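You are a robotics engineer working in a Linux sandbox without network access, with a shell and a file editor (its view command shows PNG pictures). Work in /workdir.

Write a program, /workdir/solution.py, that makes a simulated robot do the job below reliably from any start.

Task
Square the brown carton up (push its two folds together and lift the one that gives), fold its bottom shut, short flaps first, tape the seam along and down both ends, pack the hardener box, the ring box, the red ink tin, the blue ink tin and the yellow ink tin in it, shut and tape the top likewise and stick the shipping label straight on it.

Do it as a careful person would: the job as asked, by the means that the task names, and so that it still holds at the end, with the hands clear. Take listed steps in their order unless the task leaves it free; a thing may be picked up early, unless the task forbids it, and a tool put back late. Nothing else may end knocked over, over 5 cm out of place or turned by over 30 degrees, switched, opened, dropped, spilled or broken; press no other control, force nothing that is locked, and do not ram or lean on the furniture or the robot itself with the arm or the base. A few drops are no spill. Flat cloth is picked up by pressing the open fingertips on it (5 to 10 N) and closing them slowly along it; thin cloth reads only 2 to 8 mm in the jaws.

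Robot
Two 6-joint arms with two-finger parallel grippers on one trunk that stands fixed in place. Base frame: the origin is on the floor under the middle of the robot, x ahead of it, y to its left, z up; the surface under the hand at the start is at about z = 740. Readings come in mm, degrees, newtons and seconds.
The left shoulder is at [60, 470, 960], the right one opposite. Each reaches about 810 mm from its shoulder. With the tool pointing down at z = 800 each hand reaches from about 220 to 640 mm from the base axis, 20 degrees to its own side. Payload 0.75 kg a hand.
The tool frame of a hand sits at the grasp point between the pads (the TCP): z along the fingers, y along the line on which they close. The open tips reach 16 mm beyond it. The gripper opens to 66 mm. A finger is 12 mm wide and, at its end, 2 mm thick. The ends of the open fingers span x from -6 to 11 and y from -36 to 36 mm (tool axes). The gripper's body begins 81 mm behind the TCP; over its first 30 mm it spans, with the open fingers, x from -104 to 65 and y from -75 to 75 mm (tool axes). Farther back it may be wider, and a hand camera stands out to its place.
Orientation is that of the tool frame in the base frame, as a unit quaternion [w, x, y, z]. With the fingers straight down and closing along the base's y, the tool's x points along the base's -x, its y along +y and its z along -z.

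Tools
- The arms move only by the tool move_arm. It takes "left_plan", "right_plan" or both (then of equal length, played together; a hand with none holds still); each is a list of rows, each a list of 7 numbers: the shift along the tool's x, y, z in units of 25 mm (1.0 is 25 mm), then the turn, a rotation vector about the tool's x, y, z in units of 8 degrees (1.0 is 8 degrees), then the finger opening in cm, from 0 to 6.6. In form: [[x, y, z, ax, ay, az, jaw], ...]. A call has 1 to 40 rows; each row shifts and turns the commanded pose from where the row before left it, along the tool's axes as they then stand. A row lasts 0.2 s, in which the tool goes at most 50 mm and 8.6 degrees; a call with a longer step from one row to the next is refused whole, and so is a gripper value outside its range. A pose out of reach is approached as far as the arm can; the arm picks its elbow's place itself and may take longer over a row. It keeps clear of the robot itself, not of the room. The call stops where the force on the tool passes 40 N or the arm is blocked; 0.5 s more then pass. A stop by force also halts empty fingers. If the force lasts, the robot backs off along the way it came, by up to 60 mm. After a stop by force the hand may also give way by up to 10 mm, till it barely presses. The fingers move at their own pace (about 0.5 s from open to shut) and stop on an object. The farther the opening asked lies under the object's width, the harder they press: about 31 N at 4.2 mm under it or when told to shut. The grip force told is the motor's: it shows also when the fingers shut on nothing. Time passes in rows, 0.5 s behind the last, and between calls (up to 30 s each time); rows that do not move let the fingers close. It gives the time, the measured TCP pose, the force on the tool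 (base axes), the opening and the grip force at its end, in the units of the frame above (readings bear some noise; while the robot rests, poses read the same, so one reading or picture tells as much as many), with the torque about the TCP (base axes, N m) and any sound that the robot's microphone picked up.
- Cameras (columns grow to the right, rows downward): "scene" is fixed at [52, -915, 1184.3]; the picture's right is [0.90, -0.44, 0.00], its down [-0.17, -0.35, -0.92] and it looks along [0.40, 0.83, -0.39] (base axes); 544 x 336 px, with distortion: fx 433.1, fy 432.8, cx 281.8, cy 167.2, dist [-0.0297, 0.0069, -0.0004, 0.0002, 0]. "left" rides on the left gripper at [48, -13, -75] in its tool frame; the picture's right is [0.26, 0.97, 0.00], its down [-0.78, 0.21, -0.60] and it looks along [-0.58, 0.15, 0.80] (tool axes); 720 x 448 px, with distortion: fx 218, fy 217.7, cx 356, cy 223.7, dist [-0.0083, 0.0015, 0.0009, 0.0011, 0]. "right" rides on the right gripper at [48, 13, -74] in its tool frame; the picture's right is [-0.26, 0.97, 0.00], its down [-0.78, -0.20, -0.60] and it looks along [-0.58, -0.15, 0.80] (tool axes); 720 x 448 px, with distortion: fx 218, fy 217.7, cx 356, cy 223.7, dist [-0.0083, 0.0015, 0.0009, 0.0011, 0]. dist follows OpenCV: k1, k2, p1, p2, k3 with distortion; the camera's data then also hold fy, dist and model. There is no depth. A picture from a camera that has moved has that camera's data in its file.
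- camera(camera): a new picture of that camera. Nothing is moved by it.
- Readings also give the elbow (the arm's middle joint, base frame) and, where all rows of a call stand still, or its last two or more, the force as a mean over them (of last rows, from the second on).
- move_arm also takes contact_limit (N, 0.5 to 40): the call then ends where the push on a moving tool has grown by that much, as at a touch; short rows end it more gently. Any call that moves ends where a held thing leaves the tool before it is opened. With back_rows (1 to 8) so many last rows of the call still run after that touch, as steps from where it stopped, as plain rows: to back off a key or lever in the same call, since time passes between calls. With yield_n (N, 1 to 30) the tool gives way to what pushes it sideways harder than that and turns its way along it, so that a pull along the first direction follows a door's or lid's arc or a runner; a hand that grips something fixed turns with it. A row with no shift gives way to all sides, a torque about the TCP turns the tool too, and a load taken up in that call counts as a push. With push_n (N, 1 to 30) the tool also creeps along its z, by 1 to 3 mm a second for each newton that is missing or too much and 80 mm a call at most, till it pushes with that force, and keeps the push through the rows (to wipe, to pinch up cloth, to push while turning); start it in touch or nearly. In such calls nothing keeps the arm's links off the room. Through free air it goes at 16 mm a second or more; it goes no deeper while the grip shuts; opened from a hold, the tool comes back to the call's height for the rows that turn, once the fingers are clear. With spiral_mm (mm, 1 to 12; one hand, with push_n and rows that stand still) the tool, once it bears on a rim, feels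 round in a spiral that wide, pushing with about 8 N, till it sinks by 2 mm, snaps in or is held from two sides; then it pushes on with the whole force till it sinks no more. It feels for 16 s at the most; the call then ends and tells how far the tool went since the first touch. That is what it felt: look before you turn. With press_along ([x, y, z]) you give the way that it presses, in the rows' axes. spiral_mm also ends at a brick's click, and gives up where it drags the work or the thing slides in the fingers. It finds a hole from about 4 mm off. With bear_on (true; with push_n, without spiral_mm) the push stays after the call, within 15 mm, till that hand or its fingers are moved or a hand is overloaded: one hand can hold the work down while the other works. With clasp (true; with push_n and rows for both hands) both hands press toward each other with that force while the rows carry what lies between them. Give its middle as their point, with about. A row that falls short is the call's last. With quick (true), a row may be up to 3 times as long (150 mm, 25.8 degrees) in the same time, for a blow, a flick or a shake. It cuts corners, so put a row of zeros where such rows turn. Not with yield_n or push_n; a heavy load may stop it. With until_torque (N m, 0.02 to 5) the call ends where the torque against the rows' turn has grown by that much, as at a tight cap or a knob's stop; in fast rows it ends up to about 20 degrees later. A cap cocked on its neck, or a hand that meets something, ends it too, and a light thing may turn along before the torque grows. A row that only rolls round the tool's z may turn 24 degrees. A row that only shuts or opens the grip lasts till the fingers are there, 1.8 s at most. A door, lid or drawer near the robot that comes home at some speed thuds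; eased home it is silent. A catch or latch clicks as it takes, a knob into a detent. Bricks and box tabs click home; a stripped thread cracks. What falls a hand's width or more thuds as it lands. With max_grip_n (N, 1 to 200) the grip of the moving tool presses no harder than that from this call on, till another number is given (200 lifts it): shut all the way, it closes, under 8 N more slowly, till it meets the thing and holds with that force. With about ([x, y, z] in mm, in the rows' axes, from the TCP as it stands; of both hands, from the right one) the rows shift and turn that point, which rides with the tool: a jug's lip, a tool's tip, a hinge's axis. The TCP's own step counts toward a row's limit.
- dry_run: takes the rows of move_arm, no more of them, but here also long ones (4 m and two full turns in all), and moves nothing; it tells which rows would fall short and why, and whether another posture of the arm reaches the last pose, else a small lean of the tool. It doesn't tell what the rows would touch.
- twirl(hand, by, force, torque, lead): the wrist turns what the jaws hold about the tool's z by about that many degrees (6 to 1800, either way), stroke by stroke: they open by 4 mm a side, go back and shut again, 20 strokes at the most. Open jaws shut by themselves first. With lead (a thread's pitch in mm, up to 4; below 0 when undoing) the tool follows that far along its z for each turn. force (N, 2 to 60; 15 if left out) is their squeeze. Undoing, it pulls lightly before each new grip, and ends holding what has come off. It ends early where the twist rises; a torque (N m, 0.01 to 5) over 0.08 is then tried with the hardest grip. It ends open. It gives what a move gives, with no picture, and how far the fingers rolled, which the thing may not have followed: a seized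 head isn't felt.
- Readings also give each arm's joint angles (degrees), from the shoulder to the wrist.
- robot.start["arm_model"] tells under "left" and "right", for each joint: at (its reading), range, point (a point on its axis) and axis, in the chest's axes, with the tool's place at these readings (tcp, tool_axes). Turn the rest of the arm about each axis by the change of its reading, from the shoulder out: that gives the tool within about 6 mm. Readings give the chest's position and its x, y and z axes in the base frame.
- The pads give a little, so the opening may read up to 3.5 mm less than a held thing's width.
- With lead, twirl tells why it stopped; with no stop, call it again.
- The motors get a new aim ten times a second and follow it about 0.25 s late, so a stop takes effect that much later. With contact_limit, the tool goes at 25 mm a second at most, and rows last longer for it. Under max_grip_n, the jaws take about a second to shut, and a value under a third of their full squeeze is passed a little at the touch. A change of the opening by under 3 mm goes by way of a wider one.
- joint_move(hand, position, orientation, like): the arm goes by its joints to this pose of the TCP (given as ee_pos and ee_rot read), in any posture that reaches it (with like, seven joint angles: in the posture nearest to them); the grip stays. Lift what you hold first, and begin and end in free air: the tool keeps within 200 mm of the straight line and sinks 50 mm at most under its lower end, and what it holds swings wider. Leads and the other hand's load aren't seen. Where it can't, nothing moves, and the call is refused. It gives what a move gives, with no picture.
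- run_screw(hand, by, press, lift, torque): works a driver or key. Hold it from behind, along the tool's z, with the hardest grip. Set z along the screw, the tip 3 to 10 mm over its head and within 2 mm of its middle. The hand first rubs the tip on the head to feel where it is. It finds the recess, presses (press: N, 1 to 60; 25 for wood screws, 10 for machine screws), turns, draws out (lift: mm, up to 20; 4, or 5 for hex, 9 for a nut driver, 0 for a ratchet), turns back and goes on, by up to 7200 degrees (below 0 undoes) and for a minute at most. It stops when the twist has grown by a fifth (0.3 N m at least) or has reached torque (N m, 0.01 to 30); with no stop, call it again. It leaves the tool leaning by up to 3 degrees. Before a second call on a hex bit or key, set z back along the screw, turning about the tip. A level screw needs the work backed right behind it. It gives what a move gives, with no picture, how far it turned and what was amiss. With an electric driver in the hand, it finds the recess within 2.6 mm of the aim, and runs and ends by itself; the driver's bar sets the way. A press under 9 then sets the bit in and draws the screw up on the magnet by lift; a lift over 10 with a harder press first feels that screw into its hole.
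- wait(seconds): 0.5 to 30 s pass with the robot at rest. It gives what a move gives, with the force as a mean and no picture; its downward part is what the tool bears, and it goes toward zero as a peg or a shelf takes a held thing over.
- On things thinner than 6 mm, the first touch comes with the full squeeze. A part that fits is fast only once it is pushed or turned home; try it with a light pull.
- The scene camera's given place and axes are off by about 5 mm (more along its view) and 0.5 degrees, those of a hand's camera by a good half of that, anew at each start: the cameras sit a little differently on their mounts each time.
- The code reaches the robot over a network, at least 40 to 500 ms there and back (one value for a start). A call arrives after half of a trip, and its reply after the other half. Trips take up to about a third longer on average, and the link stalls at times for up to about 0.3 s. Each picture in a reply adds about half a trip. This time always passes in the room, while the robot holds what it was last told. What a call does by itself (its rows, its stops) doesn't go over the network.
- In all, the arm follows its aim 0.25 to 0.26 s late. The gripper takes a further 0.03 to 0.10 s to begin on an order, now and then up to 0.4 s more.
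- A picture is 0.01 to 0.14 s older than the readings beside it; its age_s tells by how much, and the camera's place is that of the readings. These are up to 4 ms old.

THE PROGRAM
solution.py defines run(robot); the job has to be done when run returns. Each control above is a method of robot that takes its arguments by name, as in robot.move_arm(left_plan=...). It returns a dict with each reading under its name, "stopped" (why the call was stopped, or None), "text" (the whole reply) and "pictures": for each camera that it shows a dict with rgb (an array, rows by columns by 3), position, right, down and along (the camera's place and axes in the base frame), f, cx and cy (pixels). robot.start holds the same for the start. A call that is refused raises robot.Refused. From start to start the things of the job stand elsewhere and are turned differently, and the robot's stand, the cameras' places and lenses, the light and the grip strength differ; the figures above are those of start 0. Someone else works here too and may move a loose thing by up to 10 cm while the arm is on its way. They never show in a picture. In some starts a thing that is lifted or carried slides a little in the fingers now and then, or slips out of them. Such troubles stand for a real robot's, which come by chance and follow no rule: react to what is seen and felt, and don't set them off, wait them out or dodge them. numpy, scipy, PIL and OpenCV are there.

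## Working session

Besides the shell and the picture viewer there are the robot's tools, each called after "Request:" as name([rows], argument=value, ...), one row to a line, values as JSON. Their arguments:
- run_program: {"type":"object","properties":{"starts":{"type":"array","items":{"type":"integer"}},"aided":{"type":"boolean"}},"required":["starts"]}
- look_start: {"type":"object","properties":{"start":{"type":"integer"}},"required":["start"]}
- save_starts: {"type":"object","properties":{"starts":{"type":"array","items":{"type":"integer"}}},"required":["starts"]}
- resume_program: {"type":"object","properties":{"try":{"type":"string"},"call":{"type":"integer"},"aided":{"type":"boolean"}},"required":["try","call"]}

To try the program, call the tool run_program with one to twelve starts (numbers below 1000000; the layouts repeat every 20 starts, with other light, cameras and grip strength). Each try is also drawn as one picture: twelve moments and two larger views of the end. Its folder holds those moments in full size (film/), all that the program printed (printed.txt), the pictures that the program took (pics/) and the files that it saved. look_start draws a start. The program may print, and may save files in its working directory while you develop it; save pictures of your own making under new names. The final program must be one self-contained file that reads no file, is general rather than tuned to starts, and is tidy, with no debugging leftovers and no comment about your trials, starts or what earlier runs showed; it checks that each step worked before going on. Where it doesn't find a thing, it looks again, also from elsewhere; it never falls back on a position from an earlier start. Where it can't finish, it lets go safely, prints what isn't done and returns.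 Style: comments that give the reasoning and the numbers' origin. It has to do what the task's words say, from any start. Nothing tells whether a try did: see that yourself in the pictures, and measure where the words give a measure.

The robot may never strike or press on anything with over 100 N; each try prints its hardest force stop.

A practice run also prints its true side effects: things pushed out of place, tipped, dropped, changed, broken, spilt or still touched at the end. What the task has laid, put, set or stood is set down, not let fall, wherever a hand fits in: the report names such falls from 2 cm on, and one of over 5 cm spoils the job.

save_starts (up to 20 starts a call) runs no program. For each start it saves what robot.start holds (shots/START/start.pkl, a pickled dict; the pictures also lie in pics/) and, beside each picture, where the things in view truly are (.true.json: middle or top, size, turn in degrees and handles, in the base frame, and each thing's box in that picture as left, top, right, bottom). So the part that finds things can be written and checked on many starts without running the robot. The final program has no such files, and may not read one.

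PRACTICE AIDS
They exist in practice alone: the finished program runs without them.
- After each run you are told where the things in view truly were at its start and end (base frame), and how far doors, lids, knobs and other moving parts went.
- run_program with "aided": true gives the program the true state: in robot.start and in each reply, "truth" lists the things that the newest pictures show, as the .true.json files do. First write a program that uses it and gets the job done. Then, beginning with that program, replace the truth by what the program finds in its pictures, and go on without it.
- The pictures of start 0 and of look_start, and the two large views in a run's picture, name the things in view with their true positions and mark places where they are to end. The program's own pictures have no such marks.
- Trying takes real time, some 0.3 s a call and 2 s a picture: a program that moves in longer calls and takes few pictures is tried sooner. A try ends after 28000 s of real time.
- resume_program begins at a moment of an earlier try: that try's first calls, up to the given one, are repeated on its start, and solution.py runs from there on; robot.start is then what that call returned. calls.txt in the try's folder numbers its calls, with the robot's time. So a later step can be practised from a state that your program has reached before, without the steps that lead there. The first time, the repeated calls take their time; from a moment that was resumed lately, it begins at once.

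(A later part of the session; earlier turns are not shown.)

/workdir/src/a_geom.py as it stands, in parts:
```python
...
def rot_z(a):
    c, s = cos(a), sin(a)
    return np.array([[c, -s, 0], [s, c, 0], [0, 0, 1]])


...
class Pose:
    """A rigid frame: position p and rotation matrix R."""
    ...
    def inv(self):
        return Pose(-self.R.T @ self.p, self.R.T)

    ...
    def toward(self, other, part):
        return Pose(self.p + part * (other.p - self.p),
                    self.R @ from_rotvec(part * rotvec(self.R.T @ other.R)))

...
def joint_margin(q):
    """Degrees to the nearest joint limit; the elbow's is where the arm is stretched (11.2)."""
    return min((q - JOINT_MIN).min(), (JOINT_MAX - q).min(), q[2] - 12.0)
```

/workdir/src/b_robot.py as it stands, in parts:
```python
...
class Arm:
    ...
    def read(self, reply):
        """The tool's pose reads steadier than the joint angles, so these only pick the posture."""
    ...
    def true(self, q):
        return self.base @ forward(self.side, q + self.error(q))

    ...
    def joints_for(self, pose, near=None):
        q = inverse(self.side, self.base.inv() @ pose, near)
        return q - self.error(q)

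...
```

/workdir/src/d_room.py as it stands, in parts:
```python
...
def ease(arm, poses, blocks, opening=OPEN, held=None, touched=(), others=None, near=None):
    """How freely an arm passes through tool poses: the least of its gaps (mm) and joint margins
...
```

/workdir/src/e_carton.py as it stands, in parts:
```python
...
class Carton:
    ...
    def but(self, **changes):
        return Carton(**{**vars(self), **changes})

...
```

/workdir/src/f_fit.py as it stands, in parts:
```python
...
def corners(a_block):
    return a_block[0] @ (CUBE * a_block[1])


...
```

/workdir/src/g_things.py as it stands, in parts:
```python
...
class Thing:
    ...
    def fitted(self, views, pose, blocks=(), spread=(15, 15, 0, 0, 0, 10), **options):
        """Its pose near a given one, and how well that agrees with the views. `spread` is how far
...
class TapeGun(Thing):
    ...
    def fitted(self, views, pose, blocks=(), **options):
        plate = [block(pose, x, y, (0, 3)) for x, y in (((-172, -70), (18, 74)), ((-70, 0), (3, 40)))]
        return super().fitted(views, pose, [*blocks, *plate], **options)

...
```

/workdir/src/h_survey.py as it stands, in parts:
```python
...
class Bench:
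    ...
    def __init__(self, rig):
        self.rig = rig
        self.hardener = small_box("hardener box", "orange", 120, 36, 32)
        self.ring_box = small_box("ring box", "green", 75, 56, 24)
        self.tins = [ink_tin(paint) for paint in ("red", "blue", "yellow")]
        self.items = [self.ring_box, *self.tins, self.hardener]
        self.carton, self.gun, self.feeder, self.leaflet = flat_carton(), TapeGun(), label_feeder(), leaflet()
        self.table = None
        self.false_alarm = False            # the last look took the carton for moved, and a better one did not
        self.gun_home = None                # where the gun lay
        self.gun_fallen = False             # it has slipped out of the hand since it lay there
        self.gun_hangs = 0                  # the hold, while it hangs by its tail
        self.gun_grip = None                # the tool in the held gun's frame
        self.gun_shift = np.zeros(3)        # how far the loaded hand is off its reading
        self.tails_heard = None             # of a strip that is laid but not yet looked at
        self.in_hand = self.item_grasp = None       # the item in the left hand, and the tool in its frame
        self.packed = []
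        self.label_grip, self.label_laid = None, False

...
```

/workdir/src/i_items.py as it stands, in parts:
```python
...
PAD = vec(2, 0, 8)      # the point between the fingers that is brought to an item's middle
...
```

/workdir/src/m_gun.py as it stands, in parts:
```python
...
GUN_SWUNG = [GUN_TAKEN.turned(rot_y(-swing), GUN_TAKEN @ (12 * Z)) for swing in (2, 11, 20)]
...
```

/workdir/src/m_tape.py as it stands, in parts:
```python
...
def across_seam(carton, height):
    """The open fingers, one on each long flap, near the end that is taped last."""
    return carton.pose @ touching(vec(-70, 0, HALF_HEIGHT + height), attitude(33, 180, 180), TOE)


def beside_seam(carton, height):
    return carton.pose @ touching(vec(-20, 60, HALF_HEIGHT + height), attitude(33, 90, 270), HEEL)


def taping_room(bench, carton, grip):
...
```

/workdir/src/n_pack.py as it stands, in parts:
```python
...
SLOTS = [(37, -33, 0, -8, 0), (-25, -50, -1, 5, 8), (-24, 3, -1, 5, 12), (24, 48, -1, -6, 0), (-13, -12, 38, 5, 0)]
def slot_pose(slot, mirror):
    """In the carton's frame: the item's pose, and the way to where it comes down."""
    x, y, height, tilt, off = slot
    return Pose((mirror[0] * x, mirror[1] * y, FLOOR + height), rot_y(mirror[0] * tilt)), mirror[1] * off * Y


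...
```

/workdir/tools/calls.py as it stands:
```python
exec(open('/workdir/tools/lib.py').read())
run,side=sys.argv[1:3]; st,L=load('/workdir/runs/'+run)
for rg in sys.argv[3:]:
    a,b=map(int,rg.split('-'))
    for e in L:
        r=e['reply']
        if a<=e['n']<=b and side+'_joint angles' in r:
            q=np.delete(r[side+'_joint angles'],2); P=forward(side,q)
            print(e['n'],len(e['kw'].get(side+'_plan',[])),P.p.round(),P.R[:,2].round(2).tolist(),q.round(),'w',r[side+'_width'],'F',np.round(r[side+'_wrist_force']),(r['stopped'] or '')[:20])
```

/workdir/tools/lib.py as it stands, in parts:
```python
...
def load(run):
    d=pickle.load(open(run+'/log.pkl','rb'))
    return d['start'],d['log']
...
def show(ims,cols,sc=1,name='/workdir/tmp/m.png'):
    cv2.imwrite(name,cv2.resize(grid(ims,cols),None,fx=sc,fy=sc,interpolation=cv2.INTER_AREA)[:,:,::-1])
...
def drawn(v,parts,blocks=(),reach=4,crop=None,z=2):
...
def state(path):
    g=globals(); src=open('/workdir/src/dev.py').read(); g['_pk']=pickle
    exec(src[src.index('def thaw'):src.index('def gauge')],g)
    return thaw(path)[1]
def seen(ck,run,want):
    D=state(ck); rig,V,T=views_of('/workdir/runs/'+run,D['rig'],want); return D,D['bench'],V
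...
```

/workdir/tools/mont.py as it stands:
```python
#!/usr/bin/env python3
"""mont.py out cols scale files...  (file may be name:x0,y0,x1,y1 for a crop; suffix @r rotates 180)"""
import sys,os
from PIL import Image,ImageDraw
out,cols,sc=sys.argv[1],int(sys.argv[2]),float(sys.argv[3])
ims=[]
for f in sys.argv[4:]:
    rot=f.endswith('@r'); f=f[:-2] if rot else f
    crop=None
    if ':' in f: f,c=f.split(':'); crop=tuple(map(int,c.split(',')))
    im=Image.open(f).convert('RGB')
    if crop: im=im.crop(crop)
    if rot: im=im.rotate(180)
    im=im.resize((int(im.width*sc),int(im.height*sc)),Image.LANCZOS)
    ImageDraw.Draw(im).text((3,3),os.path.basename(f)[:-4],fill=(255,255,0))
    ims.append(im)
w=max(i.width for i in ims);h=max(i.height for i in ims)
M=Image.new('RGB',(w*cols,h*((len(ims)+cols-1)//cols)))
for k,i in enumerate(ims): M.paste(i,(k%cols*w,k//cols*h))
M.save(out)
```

```bash
cd /workdir && awk -F'[][ ]' '$2>=231 && $2<=345' runs/089_start72/dev.txt | grep -v "\. look\|\. work" | cut -c1-190 | head -50
```

```text
[231 442s] stopped: stopped in row 10 (right hand): the held thing left the tool; the commanded pose is now the measured one
[231 442s] TROUBLE line  done tape_end tape_seam travel follow <run_path>.Trouble: an arm was stopped on its way (stopped in row 10 (right hand): the held thing left the tool; the commanded 
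[237 451s]  . gun options 0.86
[237 451s]  . find 0.86 P[ 702. -489.  740.]z[0.0, 0.0, 1.0]y57
[237 451s]  . pick the tape gun up 15.00 0 180 0 [-106.3   44.3  291. ] [-23.  39.  68.  -0.  73. 100.]
[240 461s]  . tape gun 0.80 [1.1 0.9 0. ]
[247 479s]  . lay the tape gun down 19.50 P[ 591. -571.  740.]z[0.0, 0.0, 1.0]y15 [-13.  13.  71.  -0.  95. 152.]
[256 506s]  . gun options 0.77
[256 506s]  . find 0.77 P[ 598. -571.  740.]z[0.0, 0.0, 1.0]y15
[259 514s]  . tape gun 0.79 [-2.1  0.9  0. ]
[268 527s]  . gun in hand 0.97 [-202.4   33.8   16.9] 49.34 [142.8  34.4 144. ] [0. 0. 0.]
[273 541s]  . carton still 0.85 [ 0.2 -1.6  0.5]
[285 553s]  . gun in hand 0.72 [-203.2   33.5   17.5] 50.50 [140.1  32.1 148.1] [-2.3 -5.1  0.6]
[286 556s] [132.  -2.  87.]: L err[ 0.  -1.6 -0.4] F[ 0. -5. 22.] w65 R err[ 9.2 -8.4 -7.8] F[ 9.  4. -2.] w22
[289 560s] heard rip
[289 560s] [126.  -2.  87.]: L err[-0.3 -1.7 -0.4] F[ 1. -1. 22.] w65 R err[ 2.8 -2.1  6.7] F[-3. -5. -7.] w23
[290 564s] heard rip, rip
[290 564s] [126.  39.  83.]: L err[-1.1 -1.9 -0.3] F[-1. -1. 23.] w65 R err[ 3.5  0.  -2.3] F[ 6. -2. -7.] w23
[291 566s] [128.  39.  83.]: L err[-0.6 -1.9 -0.1] F[ 2. -2. 21.] w65 R err[ 2.5 -0.4  2.3] F[9. 4. 1.] w22
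[292 570s] [102.  74.  78.]: L err[-0.5 -1.9 -0.2] F[ 2. -1. 21.] w65 R err[0.  0.2 1.6] F[ 8.  5. -0.] w22
[295 570s]  . gun in hand 0.80 [-205.7   34.2   17.7] 50.10 [143.   32.9 148.7] [-0.9 -4.9 -0.3]
[296 572s] [102.  70.  78.]: L err[-0.5 -1.9 -0.2] F[ 1. -2. 21.] w65 R err[ 0.9 -0.3  0.5] F[7. 5. 0.] w22
[297 576s] heard rip, rip, rip
[297 576s] [15. 64. 78.]: L err[-0.4 -1.8 -0.2] F[ 1. -0. 21.] w65 R err[ 4.3 -0.6 -1.7] F[5. 3. 5.] w22
[297 576s] TROUBLE line  done tape_end tape_seam move <run_path>.Trouble: the left arm does not reach that far
[304 595s] heard snap
[308 601s]  . gun in hand 0.80 [-209.    34.2   14.6] 54.48 [135.3  33.3 160.3] [-0.9 -4.9 -0.3]
[310 607s] gun down: L err[-1.4  0.7  4.9] F[ 1. -3.  0.] w66 R err[2.8 2.4 2.8] F[-5.  2.  9.] w22
[311 608s] gun eased: L err[-1.5  0.7  5.1] F[ 0. -3. -2.] w66 R err[-0.7  0.2 -1.1] F[ 4. -2. -5.] w22
[315 611s]  . tape gun 0.78 [4.8 2.  0. ]
[318 613s]  . tape gun 0.78 [0.3 0.3 0. ]
[328 628s]  . gun in hand 0.97 [-204.    33.8   15.8] 48.89 [145.9  33.5 143.5] [-0.9 -4.9 -0.3]
[333 642s]  . carton still 0.74 [-0.3 -2.8  0.6]
```

```bash
cd /workdir && sed -n 110,175p src/a_geom.py; sed -n 60,97p src/d_room.py; grep -h "tape the carton" runs/089_start72/dev.txt runs/082_start52/dev.txt; cat > tmp/r72.py <<'E'
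exec(open('/workdir/tools/lib.py').read())
def note(*a): pass
D=state('089_start72/ck_long.pkl'); b=D['bench']; rig=b.rig; c=b.carton; a=rig.left
print(c.place,a.offsets,a.base.p,taping_room(b,c,GUN_SWUNG[1])[0], ease(a,[across_seam(c,70),across_seam(c,0),beside_seam(c,30)],[])[0])
q=None
for part in np.linspace(0,1,11):
    P=across_seam(c,25).toward(beside_seam(c,25),part); q=a.joints_for(P,q); print(part.round(1),q,joint_margin(q).round(1),(a.true(q).p-P.p))
E
python3 tmp/r72.py
```

```text
                    self.R @ from_rotvec(part * rotvec(self.R.T @ other.R)))

    @property
    def yaw(self):
        return atan2(self.R[1, 0], self.R[0, 0])


# Link lengths and joint ranges, as robot.start["arm_model"] gives them (its third joint is rigid).
UPPER_ARM = vec(59.55, 0, 300)
FOREARM = 300.0
HAND = 199.8
JOINT_MIN = vec(-175, -104, 2, -175, -105, -175)
JOINT_MAX = vec(175, 70, 178, 175, 126, 175)
SHOULDER = {"left": vec(60, 470, 960), "right": vec(60, -470, 960)}
MIRROR = {"left": -1.0, "right": 1.0}


def chain(side, q):
    """Tool pose, and a point on each joint's axis with that axis, at joint angles q."""
    s = MIRROR[side]
    R0 = rot_z(s * q[0])
    R1 = R0 @ rot_y(q[1])
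    R2 = R1 @ rot_y(q[2])
    R3 = R2 @ rot_z(s * q[3])
    R5 = R3 @ rot_y(q[4]) @ rot_z(s * q[5])
    elbow = SHOULDER[side] + R1 @ UPPER_ARM
    wrist = elbow + FOREARM * R2[:, 2]
    points = np.array([SHOULDER[side], SHOULDER[side], elbow, wrist, wrist, wrist])
    joint_axes = np.array([s * Z, R0[:, 1], R0[:, 1], s * R2[:, 2], R3[:, 1], s * R5[:, 2]])
    return Pose(wrist + HAND * R5[:, 2], R5), points, joint_axes


def forward(side, q):
    return chain(side, q)[0]


def jacobian(side, q):
    """Rows: the TCP's velocity (m) and spin per radian of each joint."""
    tool, points, joint_axes = chain(side, q)
    return np.vstack([np.cross(joint_axes, (tool.p - points) / 1000).T, joint_axes.T])


def inverse(side, pose, near=None):
    """Joint angles for a tool pose, elbow up. Of the two wrist postures it gives the one nearest
    to `near`, or the one with the wrist bent forward. Out of reach, the arm is stretched."""
    s = MIRROR[side]
    w = pose.p - HAND * pose.R[:, 2] - SHOULDER[side]
    bearing = atan2(w[1], w[0])
    upper, offset = np.linalg.norm(UPPER_ARM), atan2(UPPER_ARM[0], UPPER_ARM[2])
    bend = np.degrees(np.arccos(np.clip(
        (w @ w - upper ** 2 - FOREARM ** 2) / (2 * upper * FOREARM), -1, 1)))
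    lean = atan2(np.hypot(w[0], w[1]), w[2]) - atan2(FOREARM * sin(bend), upper + FOREARM * cos(bend))
    arm = [s * bearing, lean - offset, bend + offset]
    M = (rot_z(bearing) @ rot_y(lean + bend)).T @ pose.R
    roll, pitch = atan2(M[1, 2], M[0, 2]), atan2(np.hypot(M[0, 2], M[1, 2]), M[2, 2])
    spin = atan2(M[2, 1], -M[2, 0])
    postures = [vec(*arm, s * roll, pitch, s * spin),
                vec(*arm, wrap(s * roll + 180), -pitch, wrap(s * spin + 180))]
    if near is None:
        return postures[0]
    return min(postures, key=lambda q: np.abs(wrap(q - near)).sum())


def joint_margin(q):
    """Degrees to the nearest joint limit; the elbow's is where the arm is stretched (11.2)."""
    return min((q - JOINT_MIN).min(), (JOINT_MAX - q).min(), q[2] - 12.0)
    """Between two sets of blocks, judged at the corners and at the middles of edges and faces."""
    def specks(these):
        return np.pad(np.vstack([pose @ (LATTICE * half) for pose, half in these]), ((0, 0), (0, 1)))

    return min(gap_to_blocks(specks(blocks), others), gap_to_blocks(specks(others), blocks))


def gap_between(balls, others):
    distance = np.linalg.norm(balls[:, None, :3] - others[None, :, :3], axis=2)
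    return (distance - balls[:, None, 3] - others[None, :, 3]).min()


def ease(arm, poses, blocks, opening=OPEN, held=None, touched=(), others=None, near=None):
    """How freely an arm passes through tool poses: the least of its gaps (mm) and joint margins
    (degrees), with the joint angles at the first pose. The fingers may meet the `touched` blocks.
    Of the two wrist postures it takes the better, or the one nearest to `near`."""
    first = inverse(arm.side, poses[0], near)
    flipped = np.r_[first[:3], wrap(first[3] + 180), -first[4], wrap(first[5] + 180)]
    best = None
    for start in ([first, flipped] if near is None else [first]):
        track = [start]
        for pose in poses[1:]:
            q = inverse(arm.side, pose, track[-1])
            track.append(track[-1] + wrap(q - track[-1]))
        # With the wrist straight, its two rolls line up and must spin to follow a small turn.
        margin = min(min(joint_margin(q - arm.offsets) - 4, abs(q[4])) for q in track)
        if best is None or margin > best[0] + 10 or margin > best[0] < 10:
            best = margin, track
    room, track = best
    for q in track:
        if room < -30:
            break
        balls = arm_balls(arm.side, q, opening, held)
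        room = min(room, gap_to_blocks(balls, [*arm.fixtures, *blocks]),
                   gap_to_blocks(balls[FINGER_BALLS:], [TABLE_BLOCK, *touched]))
        if others is not None:
            room = min(room, gap_between(balls, others) - 10)
    return room, track[0]
[119 228s]  . tape the carton 9.91 [ 400. -120.  -22.]
[144 285s]  . tape the carton 9.91 [ 400. -120.  -22.]
[197 374s]  . tape the carton 9.91 [ 400. -120.  -22.]
[127 224s]  . tape the carton 11.50 [400. -90. -28.]
[171 308s]  . tape the carton 11.50 [400. -90. -28.]
[299 545s]  . tape the carton 12.60 [400. -60. -22.]
[493 888s]  . tape the carton 12.60 [400. -60. -22.]
[ 407.5 -117.7  -25.1] [-0.4 -0.3 -0.1  1.3  0.9 -1.7] [-2.4 -0.8 -2.1] -4.6248872274931525 -4.6248872274931525
0.0 [ 70.7  40.8  52.2 -26.7  64.1  53.1] 29.2 [-0. -0. -0.]
0.1 [ 68.6  43.5  45.5 -20.9  70.   57.2] 26.5 [-0.  0. -0.]
0.2 [ 66.3  46.7  38.2 -15.3  76.   61.8] 23.3 [-0.  0. -0.]
0.3 [63.9 50.6 29.9 -9.7 82.2 67.2] 17.9 [-0.  0. -0.]
0.4 [61.4 56.3 18.1 -4.2 89.9 73.3] 6.1 [-0.  0. -0.]
0.5 [58.8 59.7 11.4  1.4 94.5 80.6] -0.6 [-2.   3.2 -1.3]
0.6 [56.3 59.9 11.4  7.1 95.2 88. ] -0.6 [-3.8  5.5 -2.3]
0.7 [53.7 60.3 11.4 12.8 95.3 95.6] -0.6 [-4.7  6.3 -2.6]
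0.8 [ 51.2  60.9  11.4  18.4  94.8 103.1] -0.6 [-4.4  5.4 -2.3]
0.9 [ 48.9  61.5  11.4  23.9  93.7 110.6] -0.6 [-2.9  3.3 -1.4]
1.0 [ 46.6  61.2  13.6  29.2  91.1 117.5] 1.6 [-0.  0. -0.]
```

```bash
cd /workdir && awk -F'[][ ]' '$2>=264 && $2<=440' runs/089_start59/dev.txt | grep -v "\. look\|\. work" | cut -c1-170 | head -70; grep -h "pack the carton" runs/08[289]*/dev.txt | awk '{print $7}' | sort -n | tr '\n' ' '
```

```text
[264 462s]  . tape right 0.82 [55. 57. 51. 50. 53. 50. 50. 49. 45. 45.]
[264 462s] CHECKPOINT taped wall=589
[264 462s]  . tape the carton 15.99 [370. -90. -28.]
[264 462s]  . turn the carton upright 9.80
[270 503s]  . carton still 0.80 [-1.4 -0.1  1.3]
[274 509s] clasp: L err[5.4 1.5 3.7] F[ 2. 12.  2.] w0 R err[ 1.6 -0.2  2. ] F[ -7. -11.   3.] w66
[276 521s] over: L err[2.3 0.3 2.4] F[ 4.  6. -4.] w0 R err[-0.6  0.6 -0.9] F[-1. -9. -3.] w66
[277 524s]  . place [320. -10. -10.]
[282 530s]  . carton 0.82 [317.  -9. -10.  -0.   0.   1.  -1.   2.]
[282 530s] seen: L err[-1.8  1.5  7. ] F[ 2. -3.  1.] w66 R err[-1.6 -1.4  1.5] F[-0.  0. -3.] w66
[282 530s] CHECKPOINT upright wall=748
[282 530s]  . bend the long flaps 13.98
[288 540s]  . carton still 0.71 [ 0.6 -0.6 -0.7]
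[295 548s] bent: L err[1.4 1.  3.2] F[ 1. -5.  4.] w0 R err[ 1.8 -0.1  3.7] F[2. 5. 4.] w0
[302 559s]  . carton 0.84 [317. -11. -10.  -1.   0.   1. -26. -24.]
[302 559s] seen: L err[-1.2  1.8  4. ] F[ 1. -2. -0.] w66 R err[-3.6 -1.9  0.4] F[ 3.  1. -0.] w66
[302 559s] CHECKPOINT flared wall=777
[306 564s]  . carton 0.98 [318. -13. -10.  -2.   0.   1. -26. -24.]
[306 564s] seen: L err[0.3 0.3 2.6] F[-2.  5. -2.] w66 R err[-3.5 -1.8  0.4] F[2. 1. 2.] w66
[306 564s]  . pack the carton 7.27
[306 564s]  . take ring box 12.75
[308 570s]  . ring box 0.95 [-4.   1.5  0. ]
[314 578s]  . way in 8.13 26.00 90.00
[318 583s]  . held 0.25 [-1.4 -0.8 -1.7] -1.27
[318 583s]  . carton still 0.75 [ 0.5  0.  -0.4]
[329 599s]  . carton 0.98 [318. -13. -10.  -2.   0.   0. -26. -24.]
[329 599s] seen: L err[ 0.4 -0.8 -0.6] F[ 0. -1. -2.] w64 R err[-4.2 -2.8 -0.7] F[1. 1. 0.] w66
[329 599s]  . ring box 0.79 [ 28.4 -35.6 -44.8]
[329 599s]  . take red ink tin 13.11
[331 602s]  . red ink tin 0.64 [ 0.8 -1.4  0. ]
[338 612s]  . way in 5.97 26.00 104.95
[342 616s]  . held 0.74 [ 0.   0.5 -1.6] -0.93
[342 616s]  . carton still 0.87 [-0.1  0.5 -0.1]
[347 628s]  . way in 4.80 25.07 104.95
[351 628s]  . held 0.71 [-0.3 -0.3 -0.6] -0.51
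[351 628s]  . carton still 0.87 [ 3.7 -7.9  0.3]
[355 632s]  . carton 0.78 [ 3.8 -6.7  0.2]
[355 632s]  . way in 3.56 24.56 90.00
[359 635s]  . held 0.63 [-0.  -0.3  0.8] -0.09
[359 635s]  . carton still 0.81 [ 1.3 -0.5 -0.4]
[363 646s]  . way in 4.55 24.47 90.00
[367 647s]  . held 0.54 [-0.8  0.   0.6] 2.66
[367 647s]  . carton still 0.79 [  5.1 -10.1   0.3]
[371 650s]  . carton 0.76 [ 4.6 -9.9  0.5]
[371 650s]  . put the red ink tin aside 26.62 P[475. 220. 740.]z[0.0, 0.0, 1.0]y131 [ 27.  22. 108.  23.  26. -42.]
[373 655s]  . held 0.92 [ 0.5 -0.4 -0.5] 0.32
[381 665s]  . take red ink tin 13.65
[383 666s]  . red ink tin 0.56 [-1.5 -1.4  0. ]
[389 675s]  . way in 7.61 26.00 90.00
[393 679s]  . held 0.70 [-1.7 -0.3 -0.8] -1.39
[393 679s]  . carton still 0.84 [ 1.2 -0.3 -0.4]
[398 691s]  . way in 4.93 24.61 90.00
[402 692s]  . held 0.56 [-0.4  0.1  0. ] 3.00
[402 692s]  . carton still 0.84 [ 5.  -8.8 -0. ]
[406 695s]  . carton 0.78 [ 4.5 -8.2  0.3]
[406 695s]  . way in 6.19 27.61 75.05
[410 699s]  . held 0.12 [ 0.   0.1 -0.7] 0.55
[410 699s]  . carton still 0.80 [-0.1 -0.5  0. ]
[415 710s]  . way in 6.60 27.61 75.05
[419 711s]  . held 0.47 [ 9.7 -0.8  2.1] -1.05
[419 711s]  . carton still 0.82 [ 3.2 -8.5  0.4]
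[423 715s]  . carton 0.80 [ 3.5 -8.4  0.3]
[423 715s]  . put the red ink tin aside 26.55 P[475. 220. 740.]z[0.0, 0.0, 1.0]y117 [ 25.  24. 102.  29.  35. -60.]
[425 719s]  . held 0.73 [-0.7 -1.4 -8.7] -7.56
[433 731s]  . take red ink tin 13.68
[435 732s]  . red ink tin 0.79 [ 3.5 -9.2  0. ]
[435 732s]  . take red ink tin 13.68
[437 734s]  . red ink tin 0.74 [0.8 1.  0. ]
-5.00 -5.00 -5.00 -0.46 -0.32 -0.11 -0.09 -0.09 -0.01 best best best 6.00 6.09 6.21 6.30 6.32 6.34 6.35 6.36 6.36 6.59 6.73 7.13 7.20 7.23 7.27 7.39 7.50 7.54 7.54 7.55 7.72 7.72 7.80 7.83 7.86 7.89 7.93 8.09 
```

```bash
cd /workdir && python3 tools/calls.py 089_start59 left 319-325 339-347 360-363; grep -h "\. place" runs/08[289]*/dev.txt | awk '$1>"[240"' | cut -d. -f2- | sort | uniq -c | sort -rn | head -20; python3 tools/mont.py tmp/m.png 3 0.7 runs/089_start59/c340_left.png runs/089_start59/c341_right.png runs/089_start59/c342_scene.png runs/089_start59/c349_left.png runs/089_start59/c350_right.png runs/089_start59/c351_scene.png
```

```text
319 10 [350. -43. 830.] [0.06, -0.47, -0.88] [ 56.  40.  78.  20.  37. -57.] w 57.3 F [ 1. -0.  1.] 
320 2 [349. -45. 827.] [0.05, -0.47, -0.88] [ 56.  41.  78.  21.  38. -58.] w 57.3 F [-3.  5.  0.] 
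321 2 [349. -47. 828.] [0.05, -0.48, -0.87] [ 56.  41.  78.  22.  37. -58.] w 57.3 F [ 1. -1.  1.] 
322 8 [347. -44. 779.] [0.04, -0.47, -0.88] [ 56.  46.  79.  25.  32. -62.] w 57.3 F [-1.  1.  1.] 
323 2 [346. -45. 771.] [0.04, -0.47, -0.88] [ 57.  47.  79.  25.  32. -62.] w 57.3 F [-0.  0.  2.] 
324 1 [346. -44. 770.] [0.04, -0.47, -0.88] [ 57.  47.  79.  25.  32. -62.] w 64.3 F [-1.  3.  2.] 
325 4 [345. -43. 795.] [0.04, -0.46, -0.89] [ 57.  44.  79.  23.  35. -60.] w 64.3 F [ 3. -3. -2.] 
339 14 [292. -52. 982.] [-0.03, -0.44, -0.9] [ 61.  29.  67.  15.  62. -25.] w 49.9 F [-3.  6. -2.] 
343 10 [290. -48. 838.] [-0.03, -0.43, -0.9] [ 61.  37.  81.  20.  42. -34.] w 49.9 F [-0.  0.  1.] 
344 2 [292. -46. 837.] [-0.04, -0.42, -0.91] [ 61.  38.  81.  20.  42. -34.] w 49.9 F [-3.  6. -0.] 
345 2 [291. -49. 838.] [-0.04, -0.43, -0.9] [ 61.  38.  81.  22.  42. -34.] w 49.9 F [ 1. -1. -1.] 
346 9 [296. -61. 809.] [-0.02, -0.46, -0.89] [ 61.  42.  79.  23.  37. -36.] w 49.9 F [-3.  7. 11.] 
347 13 [292. -53. 980.] [-0.05, -0.44, -0.9] [ 61.  29.  67.  17.  62. -25.] w 49.9 F [ 0. -1. -3.] 
360 10 [295. -54. 838.] [-0.15, -0.42, -0.9] [ 59.  41.  74.  26.  50. -52.] w 49.9 F [ 0. -1.  1.] 
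361 2 [295. -55. 839.] [-0.15, -0.42, -0.89] [ 59.  41.  74.  27.  50. -52.] w 49.9 F [-3.  4. -0.] 
362 9 [300. -69. 809.] [-0.14, -0.45, -0.88] [ 59.  46.  72.  28.  46. -54.] w 49.9 F [-4.  8. 10.] 
363 13 [295. -60. 978.] [-0.16, -0.42, -0.9] [ 59.  35.  58.  22.  71. -42.] w 49.9 F [ 1. -0. -3.] 
      8  place [360.   5. -20.]
      6  place [340.   5. -10.]
      4  place [320. -10. -10.]
      3  place [320.   5. -10.]
      2  place [320. -55. -30.]
      2  place [320. -25. -20.]
      2  place [320. -25. -10.]
      1  place [400.  20. -20.]
      1  place [340.   5. -20.]
      1  place [320. -70. -20.]
```

View /workdir/tmp/m.png

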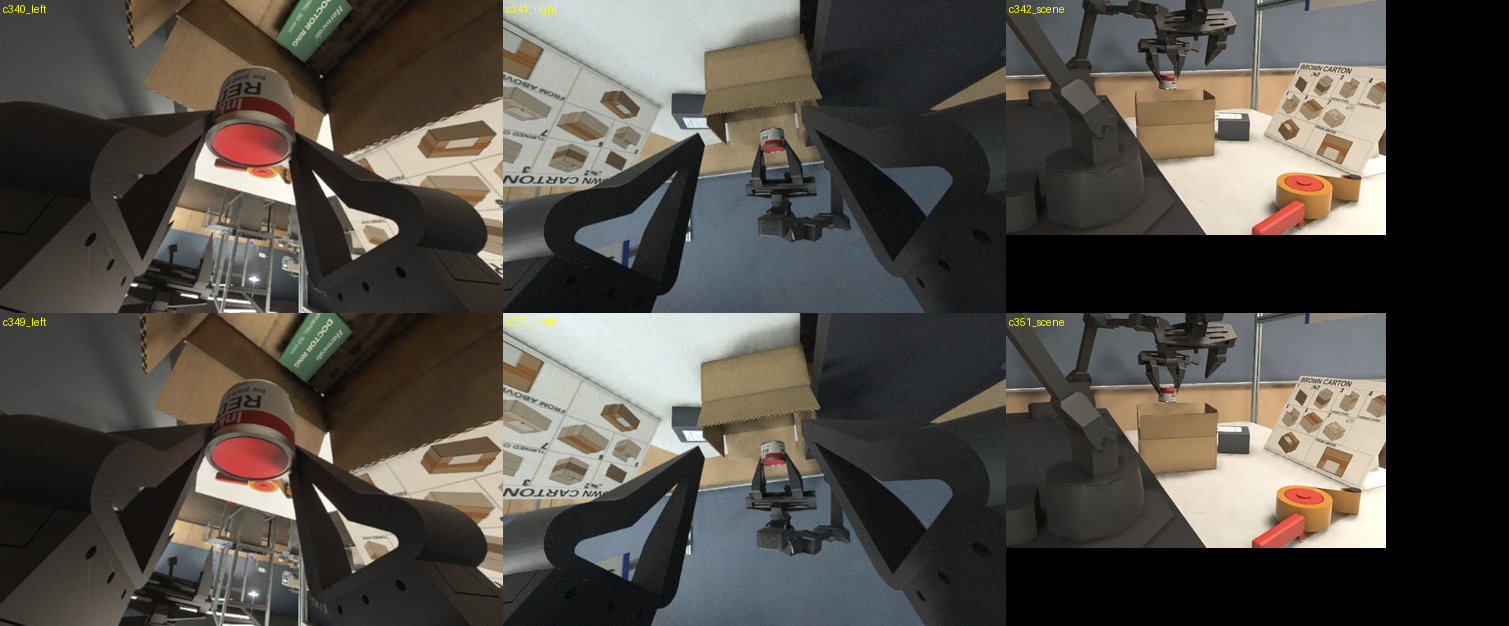

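```bash
cd /workdir && cat > tmp/slots.py <<'E'
exec(open('/workdir/tools/lib.py').read())
import re as _re
rows=[]
for d in sorted(glob.glob('runs/08[289]_*')):
    t=open(d+'/dev.txt').read()
    if 'CHECKPOINT flared' not in t: continue
    t=t[t.index('CHECKPOINT flared'):]; t=t[:t.index('CHECKPOINT packed')] if 'CHECKPOINT packed' in t else t
    o=''
    for n in ('ring box','red ink tin','blue ink tin','yellow ink tin','hardener box'):
        m=[np.array(x.split(),float) for a,x in _re.findall(r'\. '+n+r' ([\d.]+) \[([^\]]+)\]',t)]
        m=[x for x in m if x[2]!=0]
        o+=' | '+(f'{m[0][0]:4.0f} {m[0][1]:4.0f} >{m[-1][0]:4.0f} {m[-1][1]:4.0f}' if m else '-')
    print(d[5:],len(_re.findall('way in',t)),o)
E
python3 tmp/slots.py; grep -n "small_box\|ink_tin" src/h_survey.py; cat src/e_carton.py; sed -n 1,58p src/d_room.py
```

```text
082_start35 5  |   44  -32 >  46  -30 |  -20  -48 > -20  -47 |  -20    7 > -19    9 |   23   50 >  22   50 |  -12  -10 > -12  -10
082_start36 7  |   36  -38 >  41  -39 |  -22  -49 > -23  -50 | - | - | -
082_start37 5  |   37  -31 >  43  -32 |  -23  -52 > -22  -50 |  -22    1 > -22    2 |   22   46 >  24   48 |  -13  -13 > -13  -13
082_start38 6  |   39  -32 >  45  -32 |  -21  -53 > -20  -52 |  -22    3 > -21    3 |   23   47 >  25   46 |  -12  -13 > -12  -13
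082_start39 5  |   39  -33 >  46  -32 |  -18  -50 > -20  -48 |  -20    4 > -21    4 |   22   52 >  24   48 |  -12  -11 > -12  -11
082_start51 5  |   34  -32 >  34  -30 |  -25  -49 > -25  -48 |  -22    3 > -22    3 |   23   48 >  20   49 |  -14  -11 > -14  -11
082_start52 6  |   41  -34 >  43  -30 |  -22  -52 > -21  -52 |  -24    2 > -24    2 |   22   51 >  23   47 |  -15  -13 > -15  -13
082_start53 5  |   40  -34 >  43  -34 |  -17  -53 > -20  -50 |  -22    3 > -21    5 |   22   43 >  20   44 |  -13  -12 > -13  -12
088_start40 5  |   42  -34 >  48  -33 |  -16  -50 > -18  -50 |  -18    5 > -20    5 |   24   49 >  22   49 |  -14  -11 > -14  -11
088_start41 5  |   38  -34 >  41  -32 |  -20  -52 > -20  -49 |  -24    2 > -23    2 |   22   46 >  20   46 |  -14  -12 > -14  -12
088_start42 5  |   38  -38 >  41  -38 |  -21  -55 > -21  -54 |  -21   -2 > -20   -1 |   26   44 >  23   43 |  -12  -14 > -12  -14
088_start43 5  |   43  -36 >  42  -33 |  -19  -53 > -18  -53 |  -20    3 > -19    4 |   28   48 >  28   47 |  -11  -12 > -11  -12
088_start44 5  |  -37  -32 > -38  -31 |   27  -52 >  26  -55 |   24    3 >  24    3 |  -23   49 > -22   51 |   14  -10 >  14  -10
088_start45 5  |   34  -32 >  33  -30 |  -26  -49 > -25  -48 |  -23    5 > -23    4 |   21   50 >  24   48 |  -15  -11 > -15  -11
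088_start46 5  |   41  -35 >  44  -30 |  -20  -54 > -22  -49 |  -22    5 > -22    7 |   25   49 >  23   50 |  -14  -11 > -14  -11
088_start47 5  |   42  -34 >  45  -33 |  -21  -52 > -20  -52 |  -20    1 > -18    2 |   26   46 >  25   45 |  -10  -13 > -10  -13
088_start48 6  |   43  -33 >  37  -33 |  -22  -50 > -22  -49 |  -22    3 > -22    2 |   23   49 >  22   49 |  -12   -9 > -12   -9
088_start49 5  |   39  -34 >  40  -28 |  -19  -53 > -21  -51 |  -22    2 > -23    2 |   23   48 >  21   47 |  -13  -12 > -13  -12
088_start50 5  |   35  -32 >  41  -31 |  -22  -52 > -22  -54 |  -23    4 > -22    4 |   24   46 >  21   44 |  -11  -11 > -11  -11
088_start54 5  |   42  -35 >  42  -35 |  -22  -54 > -21  -52 |  -22    6 > -22    6 |   20   49 >  20   49 |  -13  -10 > -13  -10
089_start55 5  |   43  -36 >  37  -33 |  -19  -50 > -18  -50 |  -20    3 > -20    3 |   25   49 >  24   48 |  -10  -12 > -10  -12
089_start56 5  |  -33  -40 > -39  -40 |   25  -54 >  26  -56 |   22    4 >  22    4 |  -23   45 > -23   45 |   13  -11 >  13  -11
089_start58 5  |   36  -31 >  42  -30 |  -24  -53 > -22  -52 |  -22    1 > -21    2 |   22   47 >  21   48 |  -14  -11 > -14  -11
089_start59 17  |   28  -36 >  33  -44 |  -27  -56 > -28  -56 |  -25    3 > -25    4 | - | -
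089_start60 5  |   39  -31 >  38  -33 |  -22  -53 > -22  -52 |  -22    3 > -22    3 |   24   49 >  24   48 |  -15  -11 > -15  -11
089_start61 5  |   40  -32 >  47  -36 |  -20  -52 > -20  -51 |  -24    5 > -24    5 |   25   46 >  21   45 |  -13  -11 > -13  -11
089_start62 5  |   42  -38 >  45  -37 |  -22  -53 > -21  -51 |  -23    2 > -22    2 |   25   48 >  24   48 |  -11  -11 > -11  -11
089_start71 5  |   40  -37 >  41  -37 |  -22  -52 > -21  -52 |  -24    5 > -23    5 |   20   50 >  19   48 |  -12  -14 > -12  -14
089_start73 5  |   39  -36 >  40  -35 |  -20  -52 > -20  -51 |  -22    1 > -22    2 |   25   47 >  23   47 |  -13  -13 > -13  -13
089_start74 5  |   42  -35 >  45  -31 |  -18  -48 > -19  -47 |  -20    4 > -20    5 |   23   50 >  21   49 |  -13  -10 > -13  -10
93:        self.hardener = small_box("hardener box", "orange", 120, 36, 32)
94:        self.ring_box = small_box("ring box", "green", 75, 56, 24)
95:        self.tins = [ink_tin(paint) for paint in ("red", "blue", "yellow")]


# ----------------------------------------------------------------------------------------------
# The carton, squared up
# ----------------------------------------------------------------------------------------------

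BOARD = 3.5
HALF_LENGTH, HALF_WIDTH = 113.5, 83.5       # to the walls' outer faces
SHORT_HINGE, LONG_HINGE = 46.5, 50.5        # from the middle to the flaps' creases
HALF_HEIGHT = LONG_HINGE + BOARD / 2        # to the outer face of a shut end
FLAP = 80.0
ENDS, FLANKS = (0, 1), (2, 3)               # its walls, facing +x, -x, +y and -y
END_OF = {"left": 1, "right": 0}            # the walls on each hand's side
FLANK_OF = {"left": 2, "right": 3}


class Carton:
    """Its frame sits in its middle, x along its length and z toward the end that is worked on.
    The angles of that end's flaps are `upper` (0 open, 90 shut); `shear` turns the end walls."""

    name = "carton"

    def __init__(self, pose, upper=(0, 0, 0, 0), lower=(0, 0, 0, 0), shear=0.0):
        self.pose, self.upper, self.lower, self.shear = pose, np.array(upper, float), lower, shear

    def but(self, **changes):
        return Carton(**{**vars(self), **changes})

    def wall(self, k):
        """A frame in the middle of a wall, x pointing outward."""
        if k in ENDS:
            inner_face = Pose((HALF_LENGTH - BOARD) * heading(180 * k), rot_z(180 * k + self.shear))
        else:
            inner_face = Pose((HALF_WIDTH - BOARD) * heading(180 * k + 90 + self.shear), rot_z(180 * k + 90))
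        return self.pose @ inner_face @ Pose(BOARD / 2 * X)

    def flap(self, k, angle, upper=True):
        """A frame in the middle of a flap's crease: x out of its outer face, z toward its edge."""
        hinge = SHORT_HINGE if k in ENDS else LONG_HINGE
        return self.wall(k) @ Pose(R=rot_x(0 if upper else 180)) @ Pose(hinge * Z, rot_y(-angle))

    def wall_block(self, k):
        half, high = (HALF_WIDTH - 2, SHORT_HINGE) if k in ENDS else (HALF_LENGTH - 2, LONG_HINGE)
        return block(self.wall(k), (-BOARD / 2, BOARD / 2), (-half, half), (-high, high))

    def flap_block(self, k, upper=True):
        half = 76.5 if k in ENDS else 106.5
        frame = self.flap(k, (self.upper if upper else self.lower)[k], upper)
        return block(frame, (-BOARD / 2, BOARD / 2), (-half, half), (0, FLAP))

    @property
    def blocks(self):
        return [part for k in range(4) for part in (self.wall_block(k), self.flap_block(k), self.flap_block(k, False))]

    @property
    def rim(self):
        return [part for k in range(4) for part in (self.wall_block(k), self.flap_block(k))]

    @property
    def place(self):
        return vec(*self.pose.p[:2], self.pose.yaw)

    def at(self, x, y, yaw, tilt=np.eye(3), above=0.0):
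        """The same carton at another place, with its lowest point on or above the table."""
        turned = self.but(pose=Pose((x, y, 0), rot_z(yaw) @ tilt))
        lowest = min(pose.p[2] - np.abs(pose.R[2]) @ half for pose, half in turned.blocks)
        return turned.but(pose=turned.pose.moved((TABLE + above - lowest) * Z))


def on_table(x, y, yaw, height=0.0):
    return Pose((x, y, TABLE + height), rot_z(yaw))


def lying(x, y, yaw, angle):
    """The carton on its front wall, whose middle is at x, y, with the end walls raised by an angle."""
    r = HALF_WIDTH - BOARD
    return Carton(on_table(x, y, yaw) @ Pose((r * cos(angle), 0, BOARD + r * sin(angle)), rot_x(90)), shear=angle - 90)


# ----------------------------------------------------------------------------------------------
# Clearance: the arms are sets of balls, everything else a set of blocks.
# ----------------------------------------------------------------------------------------------

def block(frame, x, y, z):
    """A block from its extents along a frame's axes, as (pose of its middle, half sizes)."""
    low, high = np.sort(np.array([x, y, z], float), axis=1).T
    return frame @ Pose((low + high) / 2), (high - low) / 2


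TABLE_BLOCK = block(Pose(), (0, 1500), (-1500, 1500), (TABLE - 300, TABLE))
STAND_BLOCK = block(Pose(), (-300, 170), (-700, 700), (500, 833))
ROBOT_BLOCKS = [STAND_BLOCK, *(block(Pose(at), (-45, 45), (-45, 45), (-130, 0)) for at in SHOULDER.values())]


def hand_balls(side, opening):
    """x, y, z and radius in the tool frame, measured in pictures of one hand by the other.
    The first FINGER_BALLS of them are the fingers."""
    balls = []
    for z, half_width, r in ((12, 7, 2.5), (3, 10, 4), (-10, 14, 6.5), (-28, 20, 10), (-52, 27, 14)):
        balls += [(a * (half_width - r), b * (opening / 2 + r), z, r) for a in (-1, 1) for b in (-1, 1)]
    balls += [(x, y, -86, 14) for x in (-7, 7) for y in np.linspace(-65, 65, 9)]
    balls += [(x, y, z, 16) for x, z in ((-99, -111), (-104, -119), (-76, -122), (-78, -129)) for y in (-11, 11)]
    balls += [(-52, 0, -125, 16), (-12, 0, -115, 33), (30, 0, -90, 12), (52, 13 * MIRROR[side], -82, 14),
              (0, 0, -160, 38), (0, 0, -HAND, 40)]
    return np.array(balls, float)


FINGER_BALLS = 20


def arm_balls(side, q, opening, held=None):
    """The balls of the hand, of what it holds and of the two links, in the base frame."""
    tool, points, _ = chain(side, q)
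    balls = hand_balls(side, opening)
    if held is not None:
        balls = np.vstack([balls, held])
    links = np.vstack([np.linspace(points[3], points[2], 7)[1:], np.linspace(points[2], points[1], 6)[1:4]])
    return np.vstack([np.column_stack([tool @ balls[:, :3], balls[:, 3]]),
                      np.column_stack([links, np.full(len(links), 40.0)])])


def gap_to_blocks(balls, blocks):
    if not blocks:
        return np.inf
    middles = np.array([pose.p for pose, _ in blocks])
    turns = np.array([pose.R for pose, _ in blocks])
    halves = np.array([half for _, half in blocks])
    beyond = np.abs((balls[None, :, :3] - middles[:, None]) @ turns) - halves[:, None]
    distance = np.linalg.norm(np.maximum(beyond, 0), axis=2) + np.minimum(beyond.max(2), 0)
    return (distance - balls[:, 3]).min()


LATTICE = np.array(list(product((-1, 0, 1), repeat=3)), float)
```

```bash
cd /workdir && ls runs/089_start59/c32* runs/089_start59/c31* && cat > tmp/v59.py <<'E'
exec(open('/workdir/tools/lib.py').read())
def note(*a): print(*a)
D,b,V=seen('089_start59/ck_flared.pkl','089_start59',[316,328,329]); c=b.carton.but(pose=Pose((318,-13,b.carton.pose.p[2]),rot_z(-10)),shear=-2)
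v=V[1]; it=b.ring_box
pose,a=it.fitted([v],c.pose@slot_pose(SLOTS[0],(1,1))[0]@Pose(R=rot_z(90)),c.rim,reaches=(9,5,3)); P=c.pose.inv()@pose; print(a,P.p,P.yaw)
st,L=load('/workdir/runs/089_start59'); arm=b.rig.left
for e in L:
    if e['n'] in (321,322,323,324,325,345,346): arm.read(e['reply']); T=c.pose.inv()@arm.pose; print(e['n'],T@PAD,T.R[:,1].round(2).tolist())
show([drawn(v,[('green',[pose@s for s in it.looks[0][1]])],crop=220,z=2.4),drawn(v,[('taped card',[corners(p) for p in c.blocks])],crop=440,z=1.2),V[0].rgb],3,0.85)
E
python3 tmp/v59.py
```

```text
runs/089_start59/c316_left.png
runs/089_start59/c317_right.png
runs/089_start59/c318_scene.png
runs/089_start59/c328_left.png
runs/089_start59/c329_right.png
0.75 [ 28.4 -35.2 -44.8] 90.78301979059937
321 [ 37.  -32.5  24.6] [0.99, 0.01, 0.15]
322 [ 33.3 -30.1 -23.5] [0.99, 0.0, 0.14]
323 [ 33. -30. -32.] [0.99, 0.0, 0.14]
324 [ 32.8 -30.1 -32.5] [0.99, -0.0, 0.14]
325 [ 31.6 -27.9  -8.4] [0.99, -0.0, 0.13]
345 [-21.2 -43.2  34.1] [0.96, 0.27, -0.08]
346 [-14.5 -55.    6. ] [0.96, 0.28, -0.07]
```

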